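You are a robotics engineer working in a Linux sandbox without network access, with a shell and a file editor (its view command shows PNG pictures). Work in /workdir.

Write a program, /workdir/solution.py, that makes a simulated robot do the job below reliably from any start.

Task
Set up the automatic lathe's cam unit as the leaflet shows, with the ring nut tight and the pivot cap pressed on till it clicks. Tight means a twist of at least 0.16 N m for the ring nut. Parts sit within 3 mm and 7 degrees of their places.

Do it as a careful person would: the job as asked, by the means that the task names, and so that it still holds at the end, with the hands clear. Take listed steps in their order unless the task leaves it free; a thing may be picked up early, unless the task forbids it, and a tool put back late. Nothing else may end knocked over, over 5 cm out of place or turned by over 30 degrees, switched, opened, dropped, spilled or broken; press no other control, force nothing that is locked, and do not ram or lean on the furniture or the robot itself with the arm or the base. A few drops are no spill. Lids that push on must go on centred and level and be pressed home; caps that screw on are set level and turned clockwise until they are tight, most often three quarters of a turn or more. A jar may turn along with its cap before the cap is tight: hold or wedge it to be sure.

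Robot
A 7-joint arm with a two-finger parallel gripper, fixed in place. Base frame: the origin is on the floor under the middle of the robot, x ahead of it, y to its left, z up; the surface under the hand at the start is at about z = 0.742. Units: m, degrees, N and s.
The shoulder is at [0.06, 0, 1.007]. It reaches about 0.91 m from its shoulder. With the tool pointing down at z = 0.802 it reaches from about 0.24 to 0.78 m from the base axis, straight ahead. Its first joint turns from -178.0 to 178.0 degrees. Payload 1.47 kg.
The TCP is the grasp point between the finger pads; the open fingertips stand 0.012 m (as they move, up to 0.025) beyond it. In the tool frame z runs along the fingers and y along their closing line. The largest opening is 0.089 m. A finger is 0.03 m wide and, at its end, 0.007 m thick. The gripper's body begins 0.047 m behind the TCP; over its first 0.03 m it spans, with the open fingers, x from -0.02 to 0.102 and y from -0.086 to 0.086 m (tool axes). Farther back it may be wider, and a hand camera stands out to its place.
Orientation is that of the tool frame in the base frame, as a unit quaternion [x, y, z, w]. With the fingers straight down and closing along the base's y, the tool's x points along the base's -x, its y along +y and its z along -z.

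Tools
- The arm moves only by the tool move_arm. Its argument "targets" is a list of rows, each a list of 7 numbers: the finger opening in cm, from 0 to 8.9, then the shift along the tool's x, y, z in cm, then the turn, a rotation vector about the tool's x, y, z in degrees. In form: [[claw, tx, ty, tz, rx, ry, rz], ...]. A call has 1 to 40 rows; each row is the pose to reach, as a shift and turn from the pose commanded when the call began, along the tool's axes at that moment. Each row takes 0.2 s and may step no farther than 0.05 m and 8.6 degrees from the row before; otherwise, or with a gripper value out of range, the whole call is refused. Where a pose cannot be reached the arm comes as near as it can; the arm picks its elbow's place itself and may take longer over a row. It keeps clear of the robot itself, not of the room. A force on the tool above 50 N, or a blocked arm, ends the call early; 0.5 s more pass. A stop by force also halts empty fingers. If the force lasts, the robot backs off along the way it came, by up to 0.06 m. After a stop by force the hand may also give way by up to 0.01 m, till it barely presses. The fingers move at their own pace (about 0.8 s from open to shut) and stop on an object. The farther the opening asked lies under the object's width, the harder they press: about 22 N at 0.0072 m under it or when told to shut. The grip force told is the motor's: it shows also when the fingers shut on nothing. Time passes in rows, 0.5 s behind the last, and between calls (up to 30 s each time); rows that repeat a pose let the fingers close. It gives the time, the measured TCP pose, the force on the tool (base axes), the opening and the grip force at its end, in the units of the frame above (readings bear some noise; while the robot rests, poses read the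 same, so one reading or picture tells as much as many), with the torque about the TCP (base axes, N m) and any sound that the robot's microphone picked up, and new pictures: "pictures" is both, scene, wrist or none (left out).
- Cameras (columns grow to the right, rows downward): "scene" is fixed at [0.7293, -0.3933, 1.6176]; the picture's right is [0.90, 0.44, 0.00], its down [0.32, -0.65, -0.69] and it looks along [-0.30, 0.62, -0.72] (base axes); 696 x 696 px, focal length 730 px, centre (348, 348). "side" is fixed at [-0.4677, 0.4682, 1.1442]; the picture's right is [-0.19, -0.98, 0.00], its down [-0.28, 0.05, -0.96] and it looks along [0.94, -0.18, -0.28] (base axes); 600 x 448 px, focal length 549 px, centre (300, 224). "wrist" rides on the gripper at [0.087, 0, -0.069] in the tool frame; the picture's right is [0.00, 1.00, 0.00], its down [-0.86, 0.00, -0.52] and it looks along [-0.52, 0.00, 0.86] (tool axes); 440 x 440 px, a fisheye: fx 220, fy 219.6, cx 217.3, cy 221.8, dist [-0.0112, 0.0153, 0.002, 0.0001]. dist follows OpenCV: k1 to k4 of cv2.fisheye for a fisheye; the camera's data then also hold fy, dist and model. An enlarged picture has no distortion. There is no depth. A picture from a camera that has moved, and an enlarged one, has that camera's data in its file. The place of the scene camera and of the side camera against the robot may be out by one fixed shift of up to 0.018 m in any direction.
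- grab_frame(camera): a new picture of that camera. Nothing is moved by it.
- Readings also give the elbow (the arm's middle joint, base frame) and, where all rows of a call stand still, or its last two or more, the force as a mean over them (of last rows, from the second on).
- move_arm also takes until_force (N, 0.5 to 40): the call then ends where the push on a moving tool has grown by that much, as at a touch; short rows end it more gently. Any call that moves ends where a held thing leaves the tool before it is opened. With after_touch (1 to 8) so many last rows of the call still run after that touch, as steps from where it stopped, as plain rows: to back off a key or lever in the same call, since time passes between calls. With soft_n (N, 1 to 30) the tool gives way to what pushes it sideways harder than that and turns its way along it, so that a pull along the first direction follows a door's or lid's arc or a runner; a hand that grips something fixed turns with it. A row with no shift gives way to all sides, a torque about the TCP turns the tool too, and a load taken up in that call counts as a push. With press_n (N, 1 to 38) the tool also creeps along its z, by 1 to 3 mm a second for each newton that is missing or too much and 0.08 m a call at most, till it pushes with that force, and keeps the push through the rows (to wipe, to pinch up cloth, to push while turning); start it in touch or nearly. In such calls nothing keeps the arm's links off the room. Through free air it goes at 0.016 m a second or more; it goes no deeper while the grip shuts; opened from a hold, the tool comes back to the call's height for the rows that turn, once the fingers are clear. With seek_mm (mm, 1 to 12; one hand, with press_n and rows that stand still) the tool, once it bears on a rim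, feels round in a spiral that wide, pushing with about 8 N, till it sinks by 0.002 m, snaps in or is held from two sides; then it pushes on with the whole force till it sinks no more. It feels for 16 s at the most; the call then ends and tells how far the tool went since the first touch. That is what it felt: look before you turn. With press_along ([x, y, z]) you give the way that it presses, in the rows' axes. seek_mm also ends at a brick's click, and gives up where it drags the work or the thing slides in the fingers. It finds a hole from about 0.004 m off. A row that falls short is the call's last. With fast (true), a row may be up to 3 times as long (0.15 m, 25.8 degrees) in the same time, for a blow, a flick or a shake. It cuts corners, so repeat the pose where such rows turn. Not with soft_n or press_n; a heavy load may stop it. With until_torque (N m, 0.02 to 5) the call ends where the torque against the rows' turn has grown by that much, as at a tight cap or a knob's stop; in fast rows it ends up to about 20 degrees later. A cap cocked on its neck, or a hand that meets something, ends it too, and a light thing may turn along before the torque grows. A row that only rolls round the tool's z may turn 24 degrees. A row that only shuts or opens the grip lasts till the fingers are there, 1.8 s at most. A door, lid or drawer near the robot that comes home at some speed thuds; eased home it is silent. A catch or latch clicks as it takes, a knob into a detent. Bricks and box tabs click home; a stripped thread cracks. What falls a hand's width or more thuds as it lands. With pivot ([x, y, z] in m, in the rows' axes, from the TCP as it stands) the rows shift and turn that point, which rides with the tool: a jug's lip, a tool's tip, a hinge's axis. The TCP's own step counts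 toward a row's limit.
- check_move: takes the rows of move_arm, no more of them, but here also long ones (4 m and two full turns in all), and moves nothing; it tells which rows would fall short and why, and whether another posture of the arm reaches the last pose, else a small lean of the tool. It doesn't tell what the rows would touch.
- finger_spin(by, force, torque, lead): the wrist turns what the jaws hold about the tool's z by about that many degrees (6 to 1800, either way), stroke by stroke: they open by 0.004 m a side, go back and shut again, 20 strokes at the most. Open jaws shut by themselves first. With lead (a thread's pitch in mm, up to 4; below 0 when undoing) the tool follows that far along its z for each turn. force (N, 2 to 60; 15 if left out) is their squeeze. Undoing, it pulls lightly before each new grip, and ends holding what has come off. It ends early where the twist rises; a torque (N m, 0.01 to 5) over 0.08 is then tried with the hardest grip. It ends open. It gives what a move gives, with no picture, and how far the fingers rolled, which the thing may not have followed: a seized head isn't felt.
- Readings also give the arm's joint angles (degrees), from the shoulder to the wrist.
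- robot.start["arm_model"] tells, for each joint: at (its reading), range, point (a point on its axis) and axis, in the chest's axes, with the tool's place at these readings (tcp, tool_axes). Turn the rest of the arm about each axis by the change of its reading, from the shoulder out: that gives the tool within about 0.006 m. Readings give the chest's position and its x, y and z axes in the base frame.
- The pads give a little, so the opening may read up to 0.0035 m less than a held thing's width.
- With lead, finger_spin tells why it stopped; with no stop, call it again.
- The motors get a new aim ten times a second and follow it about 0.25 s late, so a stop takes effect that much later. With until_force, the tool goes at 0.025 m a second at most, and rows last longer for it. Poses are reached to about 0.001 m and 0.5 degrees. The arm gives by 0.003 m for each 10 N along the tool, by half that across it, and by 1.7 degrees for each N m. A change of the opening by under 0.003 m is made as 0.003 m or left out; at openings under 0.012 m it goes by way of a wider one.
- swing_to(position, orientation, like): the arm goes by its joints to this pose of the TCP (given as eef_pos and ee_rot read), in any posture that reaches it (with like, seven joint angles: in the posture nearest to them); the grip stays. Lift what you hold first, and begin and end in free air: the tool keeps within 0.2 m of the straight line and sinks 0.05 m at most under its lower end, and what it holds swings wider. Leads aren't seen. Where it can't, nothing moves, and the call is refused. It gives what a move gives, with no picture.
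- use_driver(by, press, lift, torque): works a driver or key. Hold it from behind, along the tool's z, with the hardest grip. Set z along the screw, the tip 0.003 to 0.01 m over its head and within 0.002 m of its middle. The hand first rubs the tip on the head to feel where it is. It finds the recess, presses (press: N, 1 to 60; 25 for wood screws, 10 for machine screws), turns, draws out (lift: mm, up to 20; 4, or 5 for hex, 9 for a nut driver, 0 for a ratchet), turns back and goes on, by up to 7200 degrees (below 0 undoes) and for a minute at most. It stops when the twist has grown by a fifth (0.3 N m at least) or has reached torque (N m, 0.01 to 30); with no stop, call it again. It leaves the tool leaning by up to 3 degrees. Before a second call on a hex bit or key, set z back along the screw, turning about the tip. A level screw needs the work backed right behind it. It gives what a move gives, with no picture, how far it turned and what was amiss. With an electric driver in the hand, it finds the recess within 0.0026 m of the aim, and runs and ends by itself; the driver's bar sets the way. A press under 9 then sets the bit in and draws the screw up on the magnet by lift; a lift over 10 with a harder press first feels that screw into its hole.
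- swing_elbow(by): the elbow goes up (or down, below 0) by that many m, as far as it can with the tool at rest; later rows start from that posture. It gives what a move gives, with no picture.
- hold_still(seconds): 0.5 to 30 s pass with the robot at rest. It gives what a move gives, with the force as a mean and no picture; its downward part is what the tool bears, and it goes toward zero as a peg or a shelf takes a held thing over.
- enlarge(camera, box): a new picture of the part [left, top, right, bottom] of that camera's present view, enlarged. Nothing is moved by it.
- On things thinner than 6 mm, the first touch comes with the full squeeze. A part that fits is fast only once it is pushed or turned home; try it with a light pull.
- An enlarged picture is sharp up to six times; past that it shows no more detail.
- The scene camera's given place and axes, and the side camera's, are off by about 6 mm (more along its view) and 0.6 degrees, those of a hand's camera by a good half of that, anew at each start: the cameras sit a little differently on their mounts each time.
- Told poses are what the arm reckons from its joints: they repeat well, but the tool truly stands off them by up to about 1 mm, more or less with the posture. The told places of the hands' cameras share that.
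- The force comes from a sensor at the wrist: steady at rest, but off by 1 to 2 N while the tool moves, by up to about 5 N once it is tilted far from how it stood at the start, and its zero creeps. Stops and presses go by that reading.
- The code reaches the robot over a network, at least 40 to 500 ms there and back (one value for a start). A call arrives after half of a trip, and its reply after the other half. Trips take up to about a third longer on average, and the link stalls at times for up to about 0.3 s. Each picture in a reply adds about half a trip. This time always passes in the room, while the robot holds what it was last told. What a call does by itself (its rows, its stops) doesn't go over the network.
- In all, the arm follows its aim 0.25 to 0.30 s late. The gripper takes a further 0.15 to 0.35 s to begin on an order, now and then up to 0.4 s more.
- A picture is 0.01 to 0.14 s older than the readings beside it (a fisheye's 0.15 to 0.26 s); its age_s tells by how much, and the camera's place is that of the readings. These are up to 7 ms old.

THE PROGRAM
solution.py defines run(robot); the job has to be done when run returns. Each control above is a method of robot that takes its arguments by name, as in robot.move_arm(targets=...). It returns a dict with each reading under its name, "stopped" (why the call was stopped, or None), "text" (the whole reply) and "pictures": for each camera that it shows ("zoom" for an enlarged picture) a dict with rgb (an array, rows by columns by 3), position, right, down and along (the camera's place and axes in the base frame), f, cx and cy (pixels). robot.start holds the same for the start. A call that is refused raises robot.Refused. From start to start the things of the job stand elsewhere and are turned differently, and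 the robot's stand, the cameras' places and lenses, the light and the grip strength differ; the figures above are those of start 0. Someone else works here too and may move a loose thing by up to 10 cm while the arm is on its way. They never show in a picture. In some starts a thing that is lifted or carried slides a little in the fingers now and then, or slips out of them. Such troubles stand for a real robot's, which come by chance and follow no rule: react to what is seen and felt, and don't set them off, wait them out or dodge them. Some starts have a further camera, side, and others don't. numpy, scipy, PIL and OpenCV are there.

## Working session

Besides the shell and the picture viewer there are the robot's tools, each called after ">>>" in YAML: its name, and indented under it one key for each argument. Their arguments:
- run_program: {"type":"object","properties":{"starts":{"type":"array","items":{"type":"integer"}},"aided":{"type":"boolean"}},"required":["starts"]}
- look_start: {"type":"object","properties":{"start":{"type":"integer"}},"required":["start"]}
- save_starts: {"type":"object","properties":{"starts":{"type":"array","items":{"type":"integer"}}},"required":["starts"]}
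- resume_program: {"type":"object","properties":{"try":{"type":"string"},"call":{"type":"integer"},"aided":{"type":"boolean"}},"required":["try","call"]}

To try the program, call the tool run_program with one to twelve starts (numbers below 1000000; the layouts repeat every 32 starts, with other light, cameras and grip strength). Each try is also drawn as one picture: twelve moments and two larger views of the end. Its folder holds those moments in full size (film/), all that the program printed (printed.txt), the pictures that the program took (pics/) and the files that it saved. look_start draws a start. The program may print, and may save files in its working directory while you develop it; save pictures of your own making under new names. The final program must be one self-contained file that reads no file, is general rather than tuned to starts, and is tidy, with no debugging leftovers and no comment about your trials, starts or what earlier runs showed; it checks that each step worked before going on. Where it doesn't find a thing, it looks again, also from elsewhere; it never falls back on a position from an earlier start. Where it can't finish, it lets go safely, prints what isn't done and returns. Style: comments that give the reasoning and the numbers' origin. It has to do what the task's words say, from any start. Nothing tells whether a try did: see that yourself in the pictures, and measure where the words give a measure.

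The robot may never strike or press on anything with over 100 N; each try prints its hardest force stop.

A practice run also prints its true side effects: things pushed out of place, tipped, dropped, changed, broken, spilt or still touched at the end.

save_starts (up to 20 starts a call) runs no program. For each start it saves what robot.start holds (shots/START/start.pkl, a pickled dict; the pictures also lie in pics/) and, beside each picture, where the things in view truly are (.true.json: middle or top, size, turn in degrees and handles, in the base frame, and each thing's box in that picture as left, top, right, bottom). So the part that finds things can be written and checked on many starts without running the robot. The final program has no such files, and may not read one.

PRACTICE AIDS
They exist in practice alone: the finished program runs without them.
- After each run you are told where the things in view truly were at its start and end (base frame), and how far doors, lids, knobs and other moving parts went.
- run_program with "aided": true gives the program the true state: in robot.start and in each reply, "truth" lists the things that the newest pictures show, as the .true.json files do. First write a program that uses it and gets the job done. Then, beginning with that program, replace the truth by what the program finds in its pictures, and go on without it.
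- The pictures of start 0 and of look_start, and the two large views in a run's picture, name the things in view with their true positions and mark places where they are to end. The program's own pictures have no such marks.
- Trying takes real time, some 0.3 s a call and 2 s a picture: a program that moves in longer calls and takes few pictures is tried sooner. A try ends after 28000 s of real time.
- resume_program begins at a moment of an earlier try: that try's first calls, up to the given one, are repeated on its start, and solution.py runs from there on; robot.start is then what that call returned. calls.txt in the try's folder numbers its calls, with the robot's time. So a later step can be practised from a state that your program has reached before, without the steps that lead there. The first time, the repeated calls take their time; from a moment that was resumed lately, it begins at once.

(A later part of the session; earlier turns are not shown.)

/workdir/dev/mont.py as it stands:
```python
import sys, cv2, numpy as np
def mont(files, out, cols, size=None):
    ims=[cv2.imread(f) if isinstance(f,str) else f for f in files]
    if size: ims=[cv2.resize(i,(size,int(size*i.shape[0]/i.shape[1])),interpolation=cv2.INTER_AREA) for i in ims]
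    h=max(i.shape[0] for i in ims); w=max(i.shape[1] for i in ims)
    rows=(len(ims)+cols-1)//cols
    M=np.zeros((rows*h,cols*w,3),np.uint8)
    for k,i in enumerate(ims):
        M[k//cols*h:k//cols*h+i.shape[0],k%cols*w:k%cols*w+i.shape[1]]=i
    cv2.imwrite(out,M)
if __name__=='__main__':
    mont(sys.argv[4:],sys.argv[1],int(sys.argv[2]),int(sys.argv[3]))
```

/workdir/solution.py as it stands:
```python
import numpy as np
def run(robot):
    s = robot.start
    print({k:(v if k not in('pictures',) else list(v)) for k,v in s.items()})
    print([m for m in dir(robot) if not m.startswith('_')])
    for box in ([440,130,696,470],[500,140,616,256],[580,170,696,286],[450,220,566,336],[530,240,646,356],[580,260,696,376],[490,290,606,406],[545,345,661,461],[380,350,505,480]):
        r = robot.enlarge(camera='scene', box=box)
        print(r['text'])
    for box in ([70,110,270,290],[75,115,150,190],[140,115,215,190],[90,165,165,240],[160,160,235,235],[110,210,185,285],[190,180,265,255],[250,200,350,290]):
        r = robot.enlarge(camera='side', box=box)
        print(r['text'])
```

View /workdir/view/a.png

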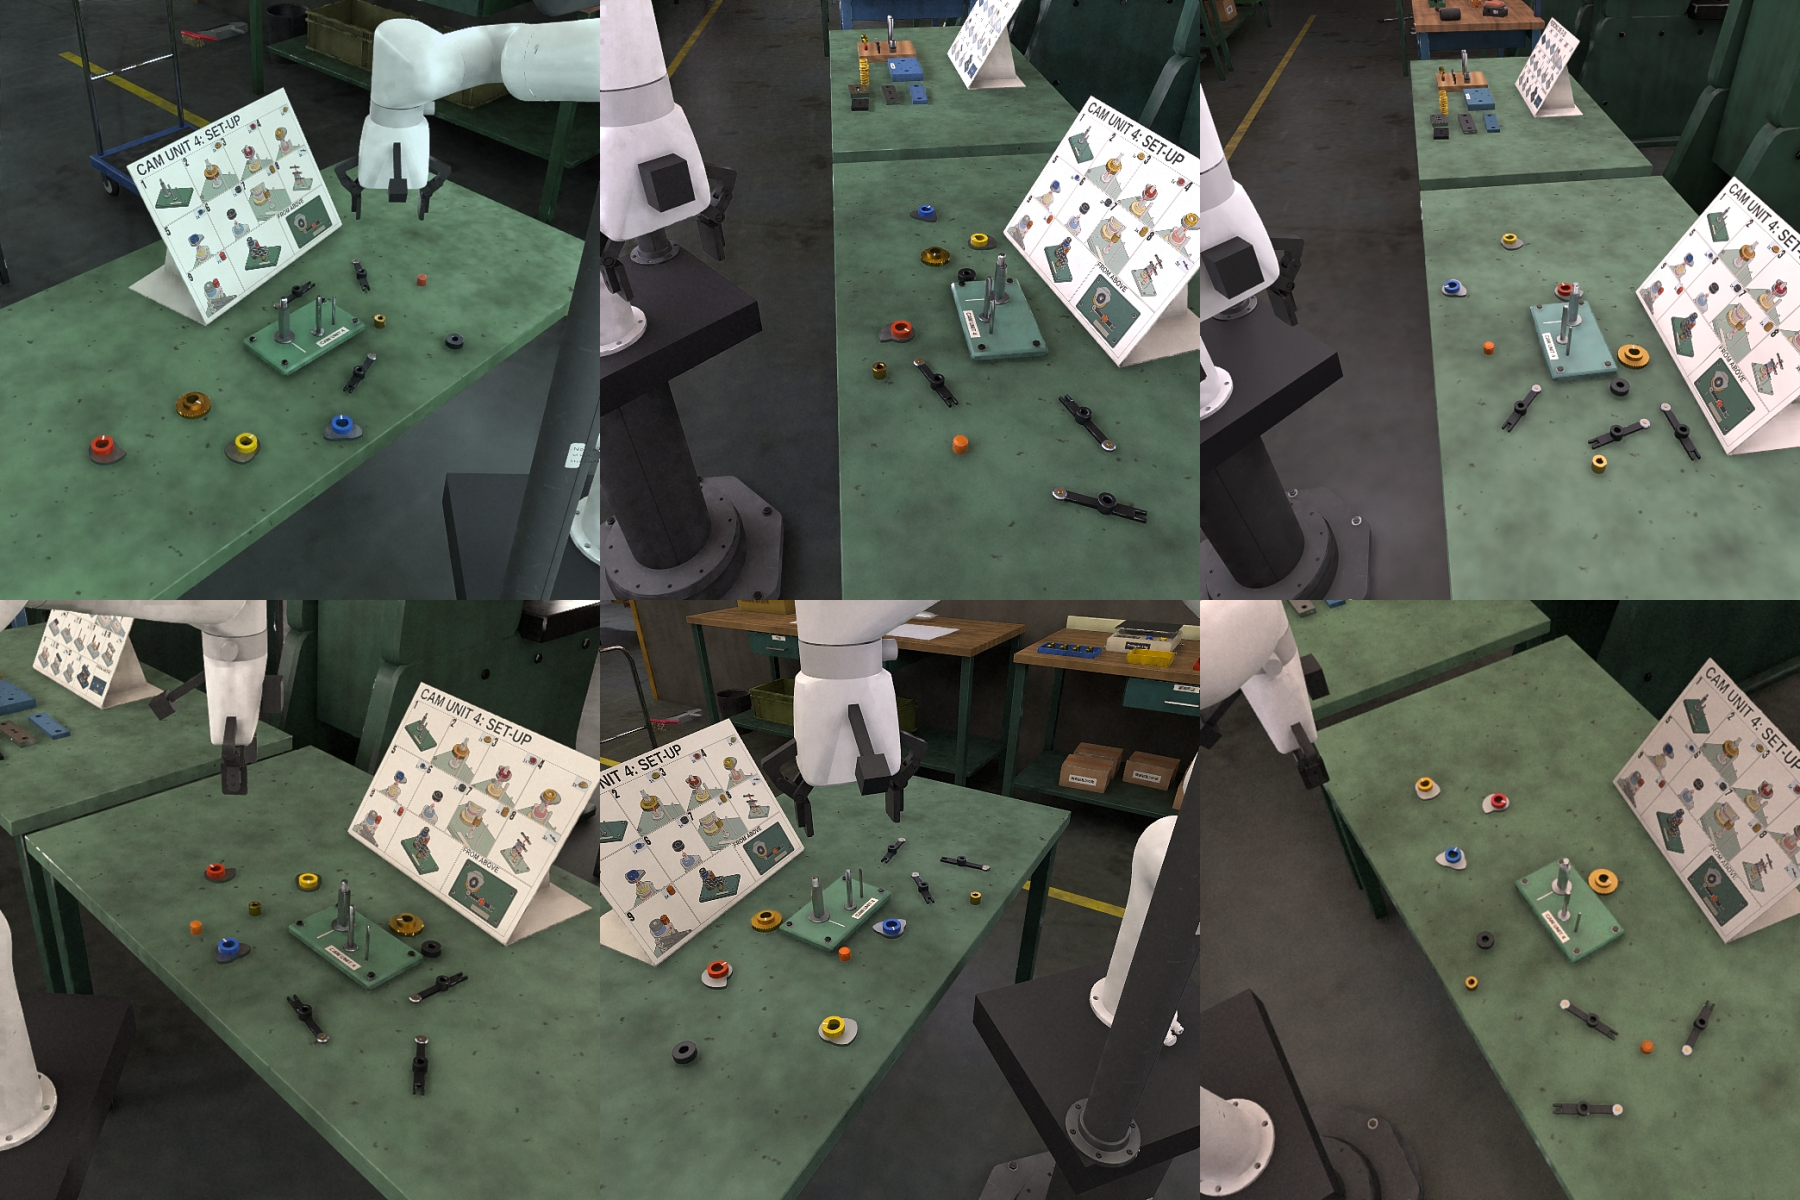

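View /workdir/view/b.png

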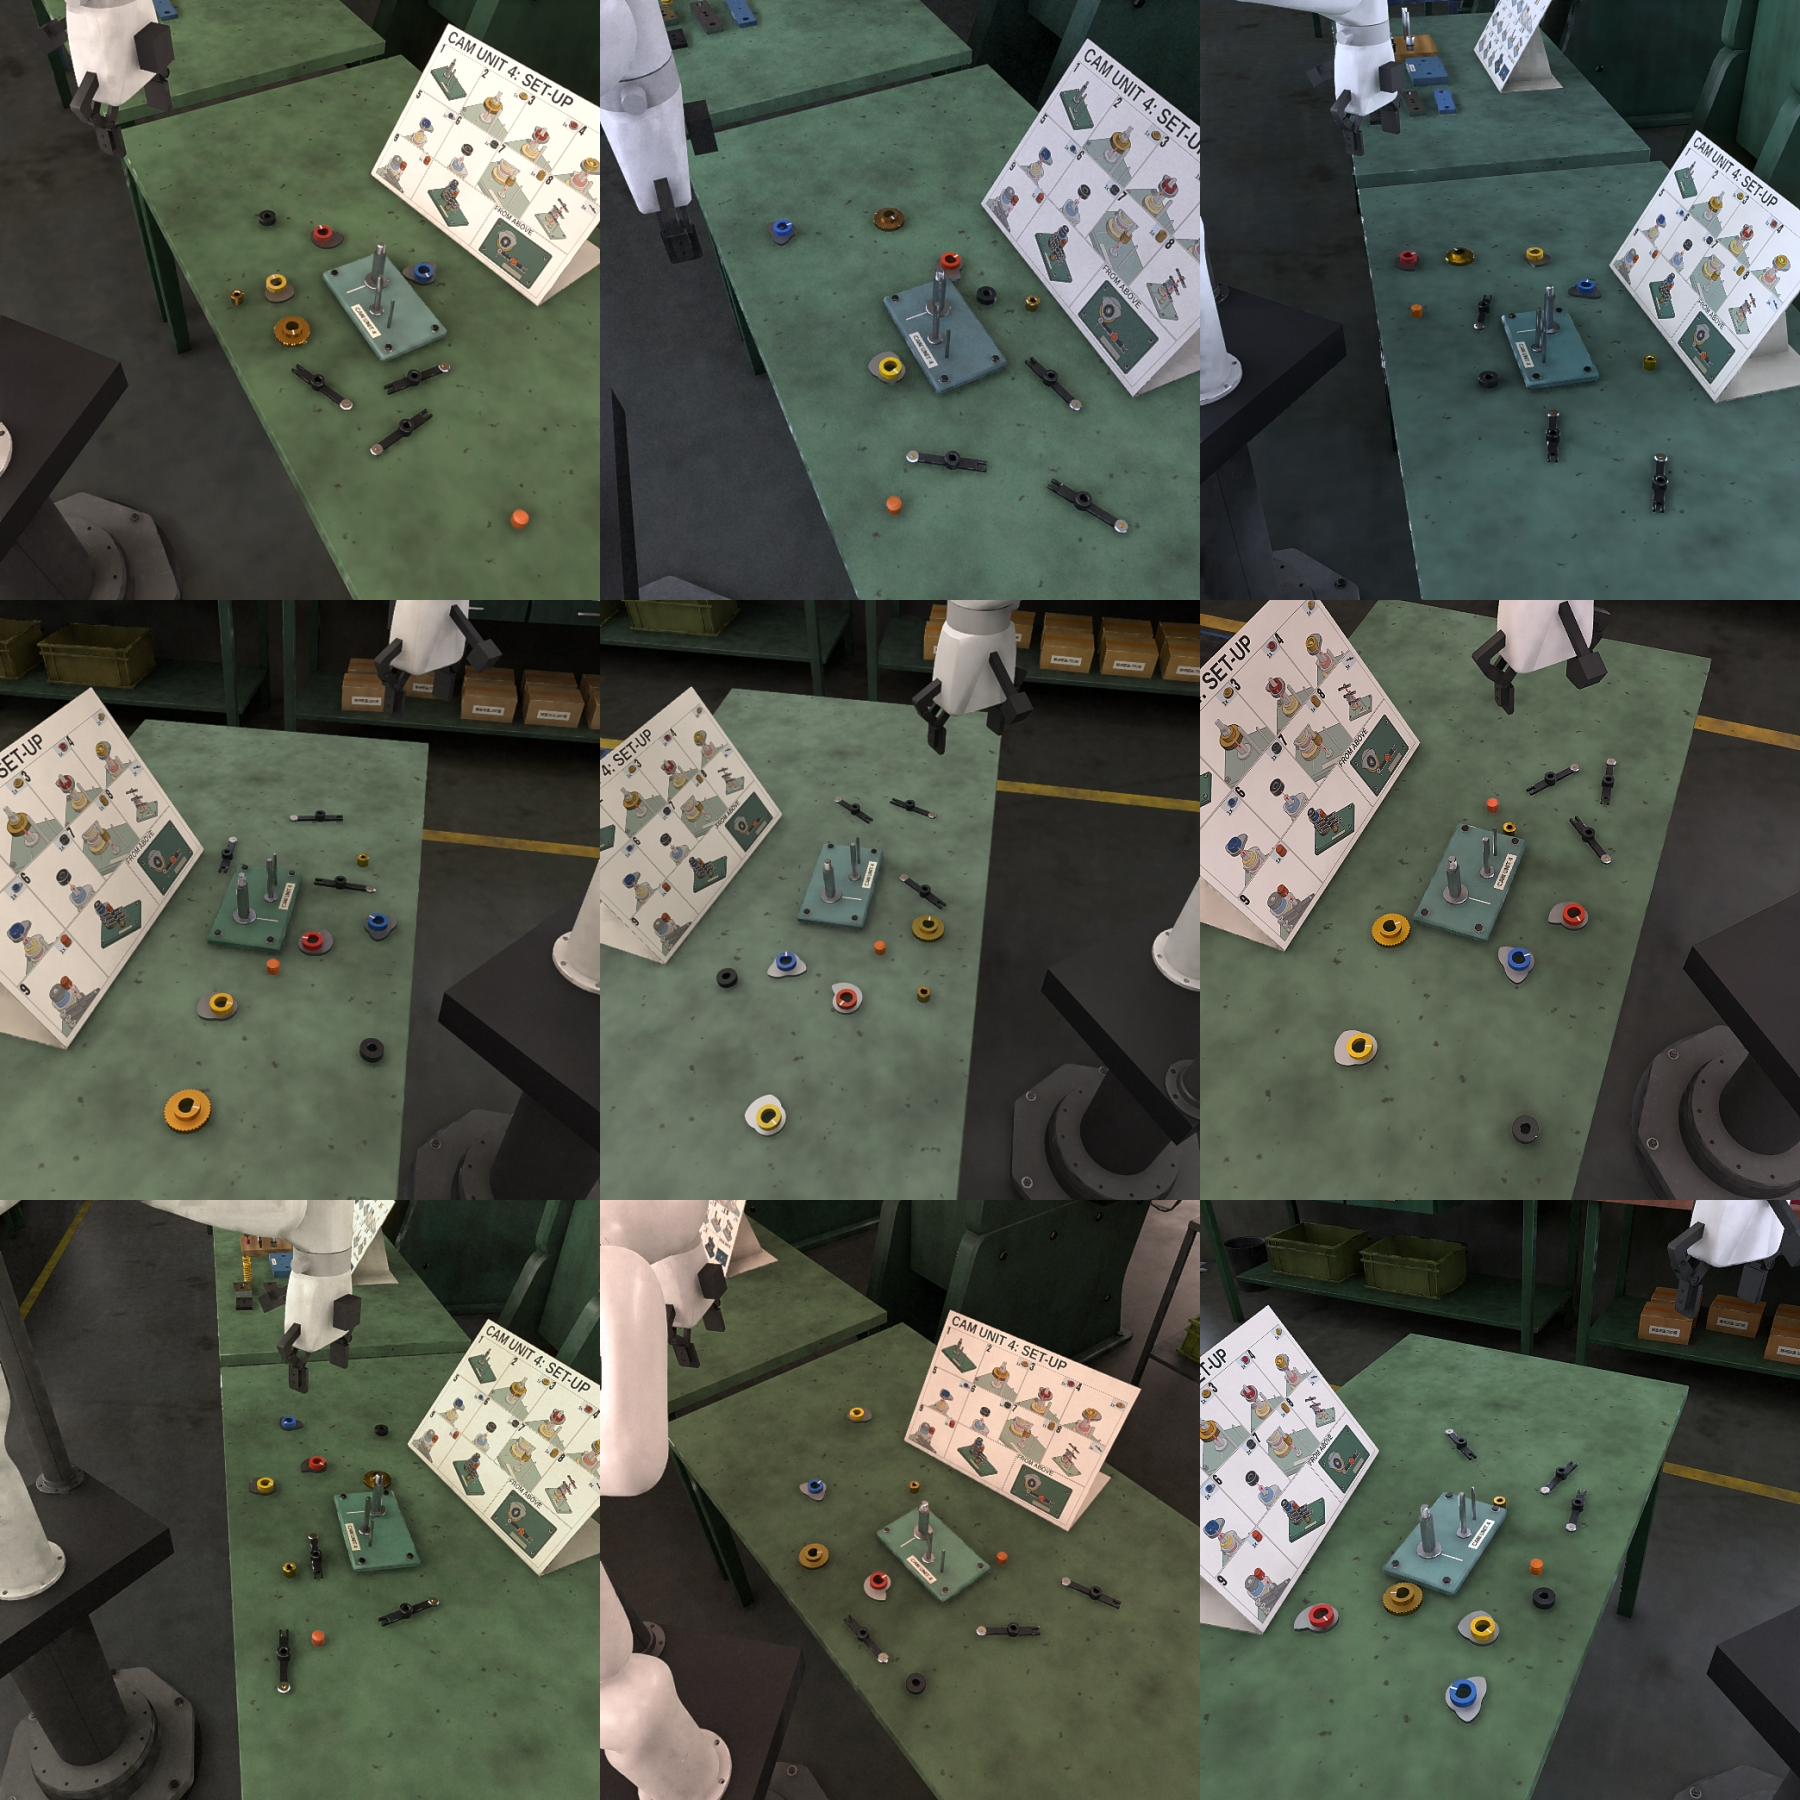

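```bash
cd /workdir; cat > dev/lib0.py <<'EOF'
import numpy as np, cv2, pickle
from scipy.spatial.transform import Rotation as Rot
def down(yaw):
    # yaw: direction (deg) in which the camera looks (= -tool x)
    a=np.radians(yaw); x=-np.array([np.cos(a),np.sin(a),0]); z=np.array([0,0,-1.]); return np.column_stack([x,np.cross(z,x),z])
class Arm:
    def __init__(s,robot):
        s.r=robot; s.last=robot.start; s.grip=min(8.9,s.last['finger_gap']*100)
    @property
    def p(s): return np.array(s.last['eef_pos'])
    @property
    def R(s): return Rot.from_quat(s.last['ee_rot']).as_matrix()
    def go(s,p=None,R=None,grip=None,step=0.04,hold=0,**kw):
        p=s.p if p is None else np.array(p,float); R=s.R if R is None else R
        if grip is not None: s.grip=grip
        d=s.R.T@(p-s.p); rv=Rot.from_matrix(s.R.T@R).as_rotvec(degrees=True)
        n=int(max(1,np.ceil(np.linalg.norm(d)/step),np.ceil(np.linalg.norm(rv)/8)))
        rows=[[s.grip,*(d*100*k/n),*(rv*k/n)] for k in range(1,n+1)]
        rows+=[rows[-1]]*hold
        s.last=s.r.move_arm(targets=[[float(v) for v in r] for r in rows],**kw)
        return s.last
def proj(c,P):
    P=np.atleast_2d(P)-np.array(c['position']); X=np.stack([P@np.array(c[k]) for k in('right','down','along')],1)
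    if c.get('model')=='fisheye':
        r=np.hypot(X[:,0],X[:,1]); t=np.arctan2(r,X[:,2]); k=c['dist']
        td=t*(1+k[0]*t**2+k[1]*t**4+k[2]*t**6+k[3]*t**8); uv=X[:,:2]*(td/np.maximum(r,1e-12))[:,None]
    else: uv=X[:,:2]/X[:,2:]
    return uv*[c['f'],c.get('fy',c['f'])]+[c['cx'],c['cy']]
def zoom(robot,cam,c,P,half):
    u,v=proj(c,P)[0]; h,w=c['rgb'].shape[:2]; hv=half*h/w
    u=np.clip(u,half,w-half); v=np.clip(v,hv,h-hv)
    r=robot.enlarge(camera=cam,box=[int(u-half),int(v-hv),int(u+half),int(v+hv)])
    return r['pictures']['zoom']
def save(name,pic): cv2.imwrite(name+'.png',pic['rgb'][...,::-1])
EOF
cat dev/lib0.py > solution.py; cat >> solution.py <<'EOF'
def run(robot):
    A=Arm(robot); out={}
    for i,box in enumerate(([150,170,266,286],[240,130,356,246],[185,260,301,376],[270,190,386,306],[230,220,346,336])):
        r = robot.enlarge(camera='scene', box=box); save(f'leaf{i}',r['pictures']['zoom'])
    T=robot.start['truth']
    base=np.array([0.47,0.43,0.76])
    r=A.go([0.50,0.40,0.95],down(35),hold=2,pictures='wrist'); print(r['text']); print({k:v for k,v in r['pictures']['wrist'].items() if k!='rgb'})
    save('w0',r['pictures']['wrist'])
    Rt=down(35)@Rot.from_rotvec([0,-25,0],degrees=True).as_matrix()
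    r=A.go([0.52,0.41,0.98],Rt,hold=2,pictures='wrist'); print(r['text'])
    save('w1',r['pictures']['wrist'])
    z=robot.enlarge(camera='wrist',box=[80,80,360,360]); print(z['text'],{k:v for k,v in z['pictures']['zoom'].items() if k!='rgb'}, z.keys()); save('w2',z['pictures']['zoom'])
    for i,t in enumerate(T):
        if t['name']=='leaflet': continue
        c=np.array(t['centre']); yaw=np.degrees(np.arctan2(c[1],c[0]))
        A.go([A.p[0],A.p[1],0.93]); A.go([c[0],c[1],0.93],down(yaw))
        r=A.go([c[0],c[1],0.83],down(yaw),hold=2,pictures='wrist'); print(t['name'],r['text'])
        w=r['pictures']['wrist']
        z=zoom(robot,'wrist',w,c,max(37,t['size'][0]*850)); out[i]=(t,w,z,{k:v for k,v in r.items() if k!='pictures'}); save(f'p{i}',z)
    pickle.dump(out,open('out.pkl','wb'))
EOF
```

```text
(no output)
```

>>> run_program:
  starts: [1]
  aided: true

```text
start 1: the program ran to its end; ended at 70 s after 48 calls; force stops 0; side effects: none; picture: runs/003_start1/film.png
truly, at the start (base frame, m): worm wheel middle [0.297, 0.602, 0.746], turned -32.0 degrees; red plate cam middle [0.197, 0.718, 0.745], turned 94.0 degrees; yellow plate cam middle [0.206, 0.515, 0.745], turned 52.0 degrees; blue plate cam middle [0.251, 0.365, 0.745], turned 94.0 degrees; lever spacer middle [0.516, 0.293, 0.746], turned -83.0 degrees; follower lever middle [0.674, 0.32, 0.745], turned -171.0 degrees; follower lever middle [0.384, 0.332, 0.745], turned 153.0 degrees; follower lever middle [0.601, 0.449, 0.745], turned -39.0 degrees; ring nut middle [0.462, 0.166, 0.745], turned 17.0 degrees; pivot cap middle [0.649, 0.204, 0.746], turned -99.0 degrees; leaflet middle [0.741, 0.56, 0.874], turned -35.0 degrees
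truly, at the end (base frame, m): worm wheel middle [0.297, 0.602, 0.746], turned -32.0 degrees; red plate cam middle [0.197, 0.718, 0.745], turned 94.0 degrees; yellow plate cam middle [0.206, 0.515, 0.745], turned 52.0 degrees; blue plate cam middle [0.251, 0.365, 0.745], turned 94.0 degrees; lever spacer middle [0.516, 0.293, 0.746], turned -83.0 degrees; follower lever middle [0.674, 0.32, 0.745], turned -171.0 degrees; follower lever middle [0.384, 0.332, 0.745], turned 153.0 degrees; follower lever middle [0.601, 0.449, 0.745], turned -39.0 degrees; ring nut middle [0.462, 0.166, 0.745], turned 17.0 degrees; pivot cap middle [0.649, 0.204, 0.746], turned -99.0 degrees; leaflet middle [0.741, 0.56, 0.874], turned -35.0 degrees
torque: [0.01, -0.02, -0.01]
finger_gap: 0.0888
finger_force: 0.0
joint angles: [175.4, -76.7, -88.0, 56.6, -79.7, 98.6, -152.5]
elbow: [0.348, 0.029, 1.0762]
out of reach, approached as far as the arm can: row 2 (row 2: joint 1 at its end (1 is at the shoulder); short by 0.034 m and 0.0 degrees)
joints allow a turn about the tool's z of: [320.0, -20.0]
chest position: [0.0001, 0.0001, 1.007]
chest axes: [[1.0, 0.0, 0.0], [0.0, 1.0, 0.0], [0.0, 0.0, 1.0]]
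follower lever time: 49.7
eef_pos: [0.3843, 0.3324, 0.8299]
ee_rot: [-0.349, 0.937, -0.001, 0.0]
wrist_force: [-0.1, -0.1, -0.1]
mean force: [0.09, 0.06, -0.34]
ft_torque: [0.02, -0.01, -0.01]
finger_gap: 0.0888
finger_force: 0.0
joint angles: [151.6, -79.0, -84.6, 121.9, -77.8, 88.8, -126.9]
elbow: [0.337, -0.0901, 1.0679]
joints allow a turn about the tool's z of: [330.0, -50.0]
chest position: [0.0001, 0.0001, 1.007]
chest axes: [[1.0, 0.0, 0.0], [0.0, 1.0, 0.0], [0.0, 0.0, 1.0]]
follower lever time: 56.1
eef_pos: [0.5239, 0.4065, 0.9286]
ee_rot: [-0.326, 0.945, -0.001, 0.001]
wrist_force: [-0.3, -0.2, 0.0]
ft_torque: [0.02, -0.03, -0.01]
finger_gap: 0.0888
finger_force: 0.0
joint angles: [175.4, -67.6, -90.3, 76.9, -68.2, 94.7, -144.9]
elbow: [0.3341, 0.0299, 1.1189]
out of reach, approached as far as the arm can: row 1 (row 1: joint 1 at its end (1 is at the shoulder); short by 0.031 m and 0.0 degrees)
joints allow a turn about the tool's z of: [320.0, -30.0]
chest position: [0.0001, 0.0001, 1.007]
chest axes: [[1.0, 0.0, 0.0], [0.0, 1.0, 0.0], [0.0, 0.0, 1.0]]
ring nut time: 62.6
eef_pos: [0.462, 0.1668, 0.83]
ee_rot: [-0.175, 0.985, 0.003, -0.001]
wrist_force: [-0.2, 0.3, -0.1]
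mean force: [0.01, 0.21, -0.41]
ft_torque: [-0.05, -0.02, -0.01]
finger_gap: 0.0888
finger_force: 0.0
joint angles: [122.9, -73.1, -85.4, 128.4, -73.6, 82.8, -129.2]
elbow: [0.2559, -0.2059, 1.096]
joints allow a turn about the tool's z of: [340.0, -40.0]
chest position: [0.0001, 0.0001, 1.007]
chest axes: [[1.0, 0.0, 0.0], [0.0, 1.0, 0.0], [0.0, 0.0, 1.0]]
pivot cap time: 69.1
eef_pos: [0.6494, 0.2036, 0.8296]
ee_rot: [-0.15, 0.989, 0.002, 0.0]
wrist_force: [0.1, 0.0, -0.1]
mean force: [0.12, 0.14, -0.34]
ft_torque: [-0.01, 0.02, 0.0]
finger_gap: 0.0888
finger_force: 0.0
joint angles: [152.4, -74.8, -96.4, 81.6, -73.8, 85.9, -144.7]
elbow: [0.3361, -0.0849, 1.078]
joints allow a turn about the tool's z of: [340.0, -30.0]
chest position: [0.0001, 0.0001, 1.007]
chest axes: [[1.0, 0.0, 0.0], [0.0, 1.0, 0.0], [0.0, 0.0, 1.0]]
```

```bash
cd /workdir; R=runs/003_start1; ls $R; grep -v -E "chest|finger_|ft_torque|force" $R/printed.txt | cut -c1-700; python3 dev/mont.py view/a.png 3 600 $R/leaf?.png $R/w2.png;  python3 dev/mont.py view/b.png 4 440 $R/p?.png $R/w0.png $R/w1.png
```

```text
calls.txt
film
film.png
leaf0.png
leaf1.png
leaf2.png
leaf3.png
leaf4.png
out.pkl
p0.png
p1.png
p2.png
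p3.png
p4.png
p5.png
p6.png
p7.png
p8.png
p9.png
pics
printed.txt
solution.py
w0.png
w1.png
w2.png
time: 4.3
eef_pos: [0.5005, 0.4002, 0.9505]
ee_rot: [-0.301, 0.954, -0.001, -0.002]
joint angles: [35.7, 25.6, 8.3, 85.8, -3.8, 69.1, -170.3]
elbow: [0.1961, 0.1068, 1.2489]
joints allow a turn about the tool's z of: [360.0, -10.0]
{'position': array([0.4293, 0.3509, 1.0215]), 'right': array([-0.5724,  0.82  , -0.    ]), 'down': array([0.7036, 0.4911, 0.5137]), 'along': array([ 0.4212,  0.294 , -0.8579]), 'f': 220.0, 'cx': 217.3, 'cy': 221.8, 'fy': 219.6, 'dist': array([-0.0112,  0.0153,  0.002 ,  0.0001]), 'model': 'fisheye', 'age_s': 0.259}
time: 6.5
eef_pos: [0.5195, 0.4095, 0.9801]
ee_rot: [-0.293, 0.931, 0.065, 0.208]
joint angles: [35.2, 11.6, 7.7, 109.7, -8.6, 34.1, -166.5]
elbow: [0.1461, 0.069, 1.2829]
joints allow a turn about the tool's z of: [360.0, -10.0]
1.11 times; it has an f, cx and cy of its own {'position': array([0.4299, 0.3475, 1.007 ]), 'right': array([-5.713e-01,  8.208e-01, -8.000e-04]), 'down': array([0.4555, 0.3179, 0.8315]), 'along': array([ 0.6827,  0.4747, -0.5555]), 'f': 245.3, 'cx': 213.9, 'cy': 223.8, 'age_s': 0.249} dict_keys(['stopped', 'text', '1.11 times; it has an f, cx and cy of its own', 'truth', 'pictures'])
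worm wheel time: 12.7
eef_pos: [0.2981, 0.6015, 0.8307]
ee_rot: [-0.529, 0.848, -0.002, 0.002]
joint angles: [55.8, 44.1, 18.0, 78.0, -14.7, 60.1, -167.4]
elbow: [0.1809, 0.2081, 1.1829]
joints allow a turn about the tool's z of: [360.0, -10.0]
red plate cam time: 17.7
eef_pos: [0.2141, 0.6959, 0.8842]
ee_rot: [-0.591, 0.807, 0.001, 0.001]
joint angles: [75.0, 67.5, 11.3, 25.7, -10.5, 87.2, -172.6]
elbow: [0.125, 0.2829, 1.071]
out of reach, approached as far as the arm can: row 2 (row 2: joint 7 at its end (1 is at the shoulder); short by 0.025 m and 1.0 degrees)
joints allow a turn about the tool's z of: [350.0, 0.0]
yellow plate cam time: 23.5
eef_pos: [0.2058, 0.5155, 0.8293]
ee_rot: [-0.559, 0.829, -0.001, 0.001]
joint angles: [62.3, 22.7, 12.9, 111.7, -7.0, 46.2, -169.0]
elbow: [0.1242, 0.1469, 1.257]
joints allow a turn about the tool's z of: [360.0, -40.0]
blue plate cam time: 30.4
eef_pos: [0.2508, 0.3645, 0.8306]
ee_rot: [-0.466, 0.885, 0.001, 0.0]
joint angles: [50.9, 1.9, 11.4, 139.9, -0.4, 38.1, -172.8]
elbow: [0.0899, 0.0539, 1.298]
joints allow a turn about the tool's z of: [340.0, 0.0]
lever spacer time: 38.9
eef_pos: [0.5164, 0.2931, 0.8295]
ee_rot: [-0.256, 0.967, -0.001, -0.001]
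joint angles: [159.9, -42.8, -117.5, 107.1, -44.7, 59.1, -148.0]
elbow: [0.2799, -0.031, 1.206]
joints allow a turn about the tool's z of: [330.0, -30.0]
follower lever time: 44.1
eef_pos: [0.6572, 0.3143, 0.8968]
ee_rot: [-0.221, 0.975, 0.003, 0.001]
joint angles: [175.4, -76.7, -88.0, 56.6, -79.7, 98.6, -152.5]
elbow: [0.348, 0.029, 1.0762]
out of reach, approached as far as the arm can: row 2 (row 2: joint 1 at its end (1 is at the shoulder); short by 0.034 m and 0.0 degrees)
joints allow a turn about the tool's z of: [320.0, -20.0]
follower lever time: 49.7
eef_pos: [0.3843, 0.3324, 0.8299]
ee_rot: [-0.349, 0.937, -0.001, 0.0]
joint angles: [151.6, -79.0, -84.6, 121.9, -77.8, 88.8, -126.9]
elbow: [0.337, -0.0901, 1.0679]
joints allow a turn about the tool's z of: [330.0, -50.0]
follower lever time: 56.1
eef_pos: [0.5239, 0.4065, 0.9286]
ee_rot: [-0.326, 0.945, -0.001, 0.001]
joint angles: [175.4, -67.6, -90.3, 76.9, -68.2, 94.7, -144.9]
elbow: [0.3341, 0.0299, 1.1189]
out of reach, approached as far as the arm can: row 1 (row 1: joint 1 at its end (1 is at the shoulder); short by 0.031 m and 0.0 degrees)
joints allow a turn about the tool's z of: [320.0, -30.0]
ring nut time: 62.6
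eef_pos: [0.462, 0.1668, 0.83]
ee_rot: [-0.175, 0.985, 0.003, -0.001]
joint angles: [122.9, -73.1, -85.4, 128.4, -73.6, 82.8, -129.2]
elbow: [0.2559, -0.2059, 1.096]
joints allow a turn about the tool's z of: [340.0, -40.0]
pivot cap time: 69.1
eef_pos: [0.6494, 0.2036, 0.8296]
ee_rot: [-0.15, 0.989, 0.002, 0.0]
joint angles: [152.4, -74.8, -96.4, 81.6, -73.8, 85.9, -144.7]
elbow: [0.3361, -0.0849, 1.078]
joints allow a turn about the tool's z of: [340.0, -30.0]
```

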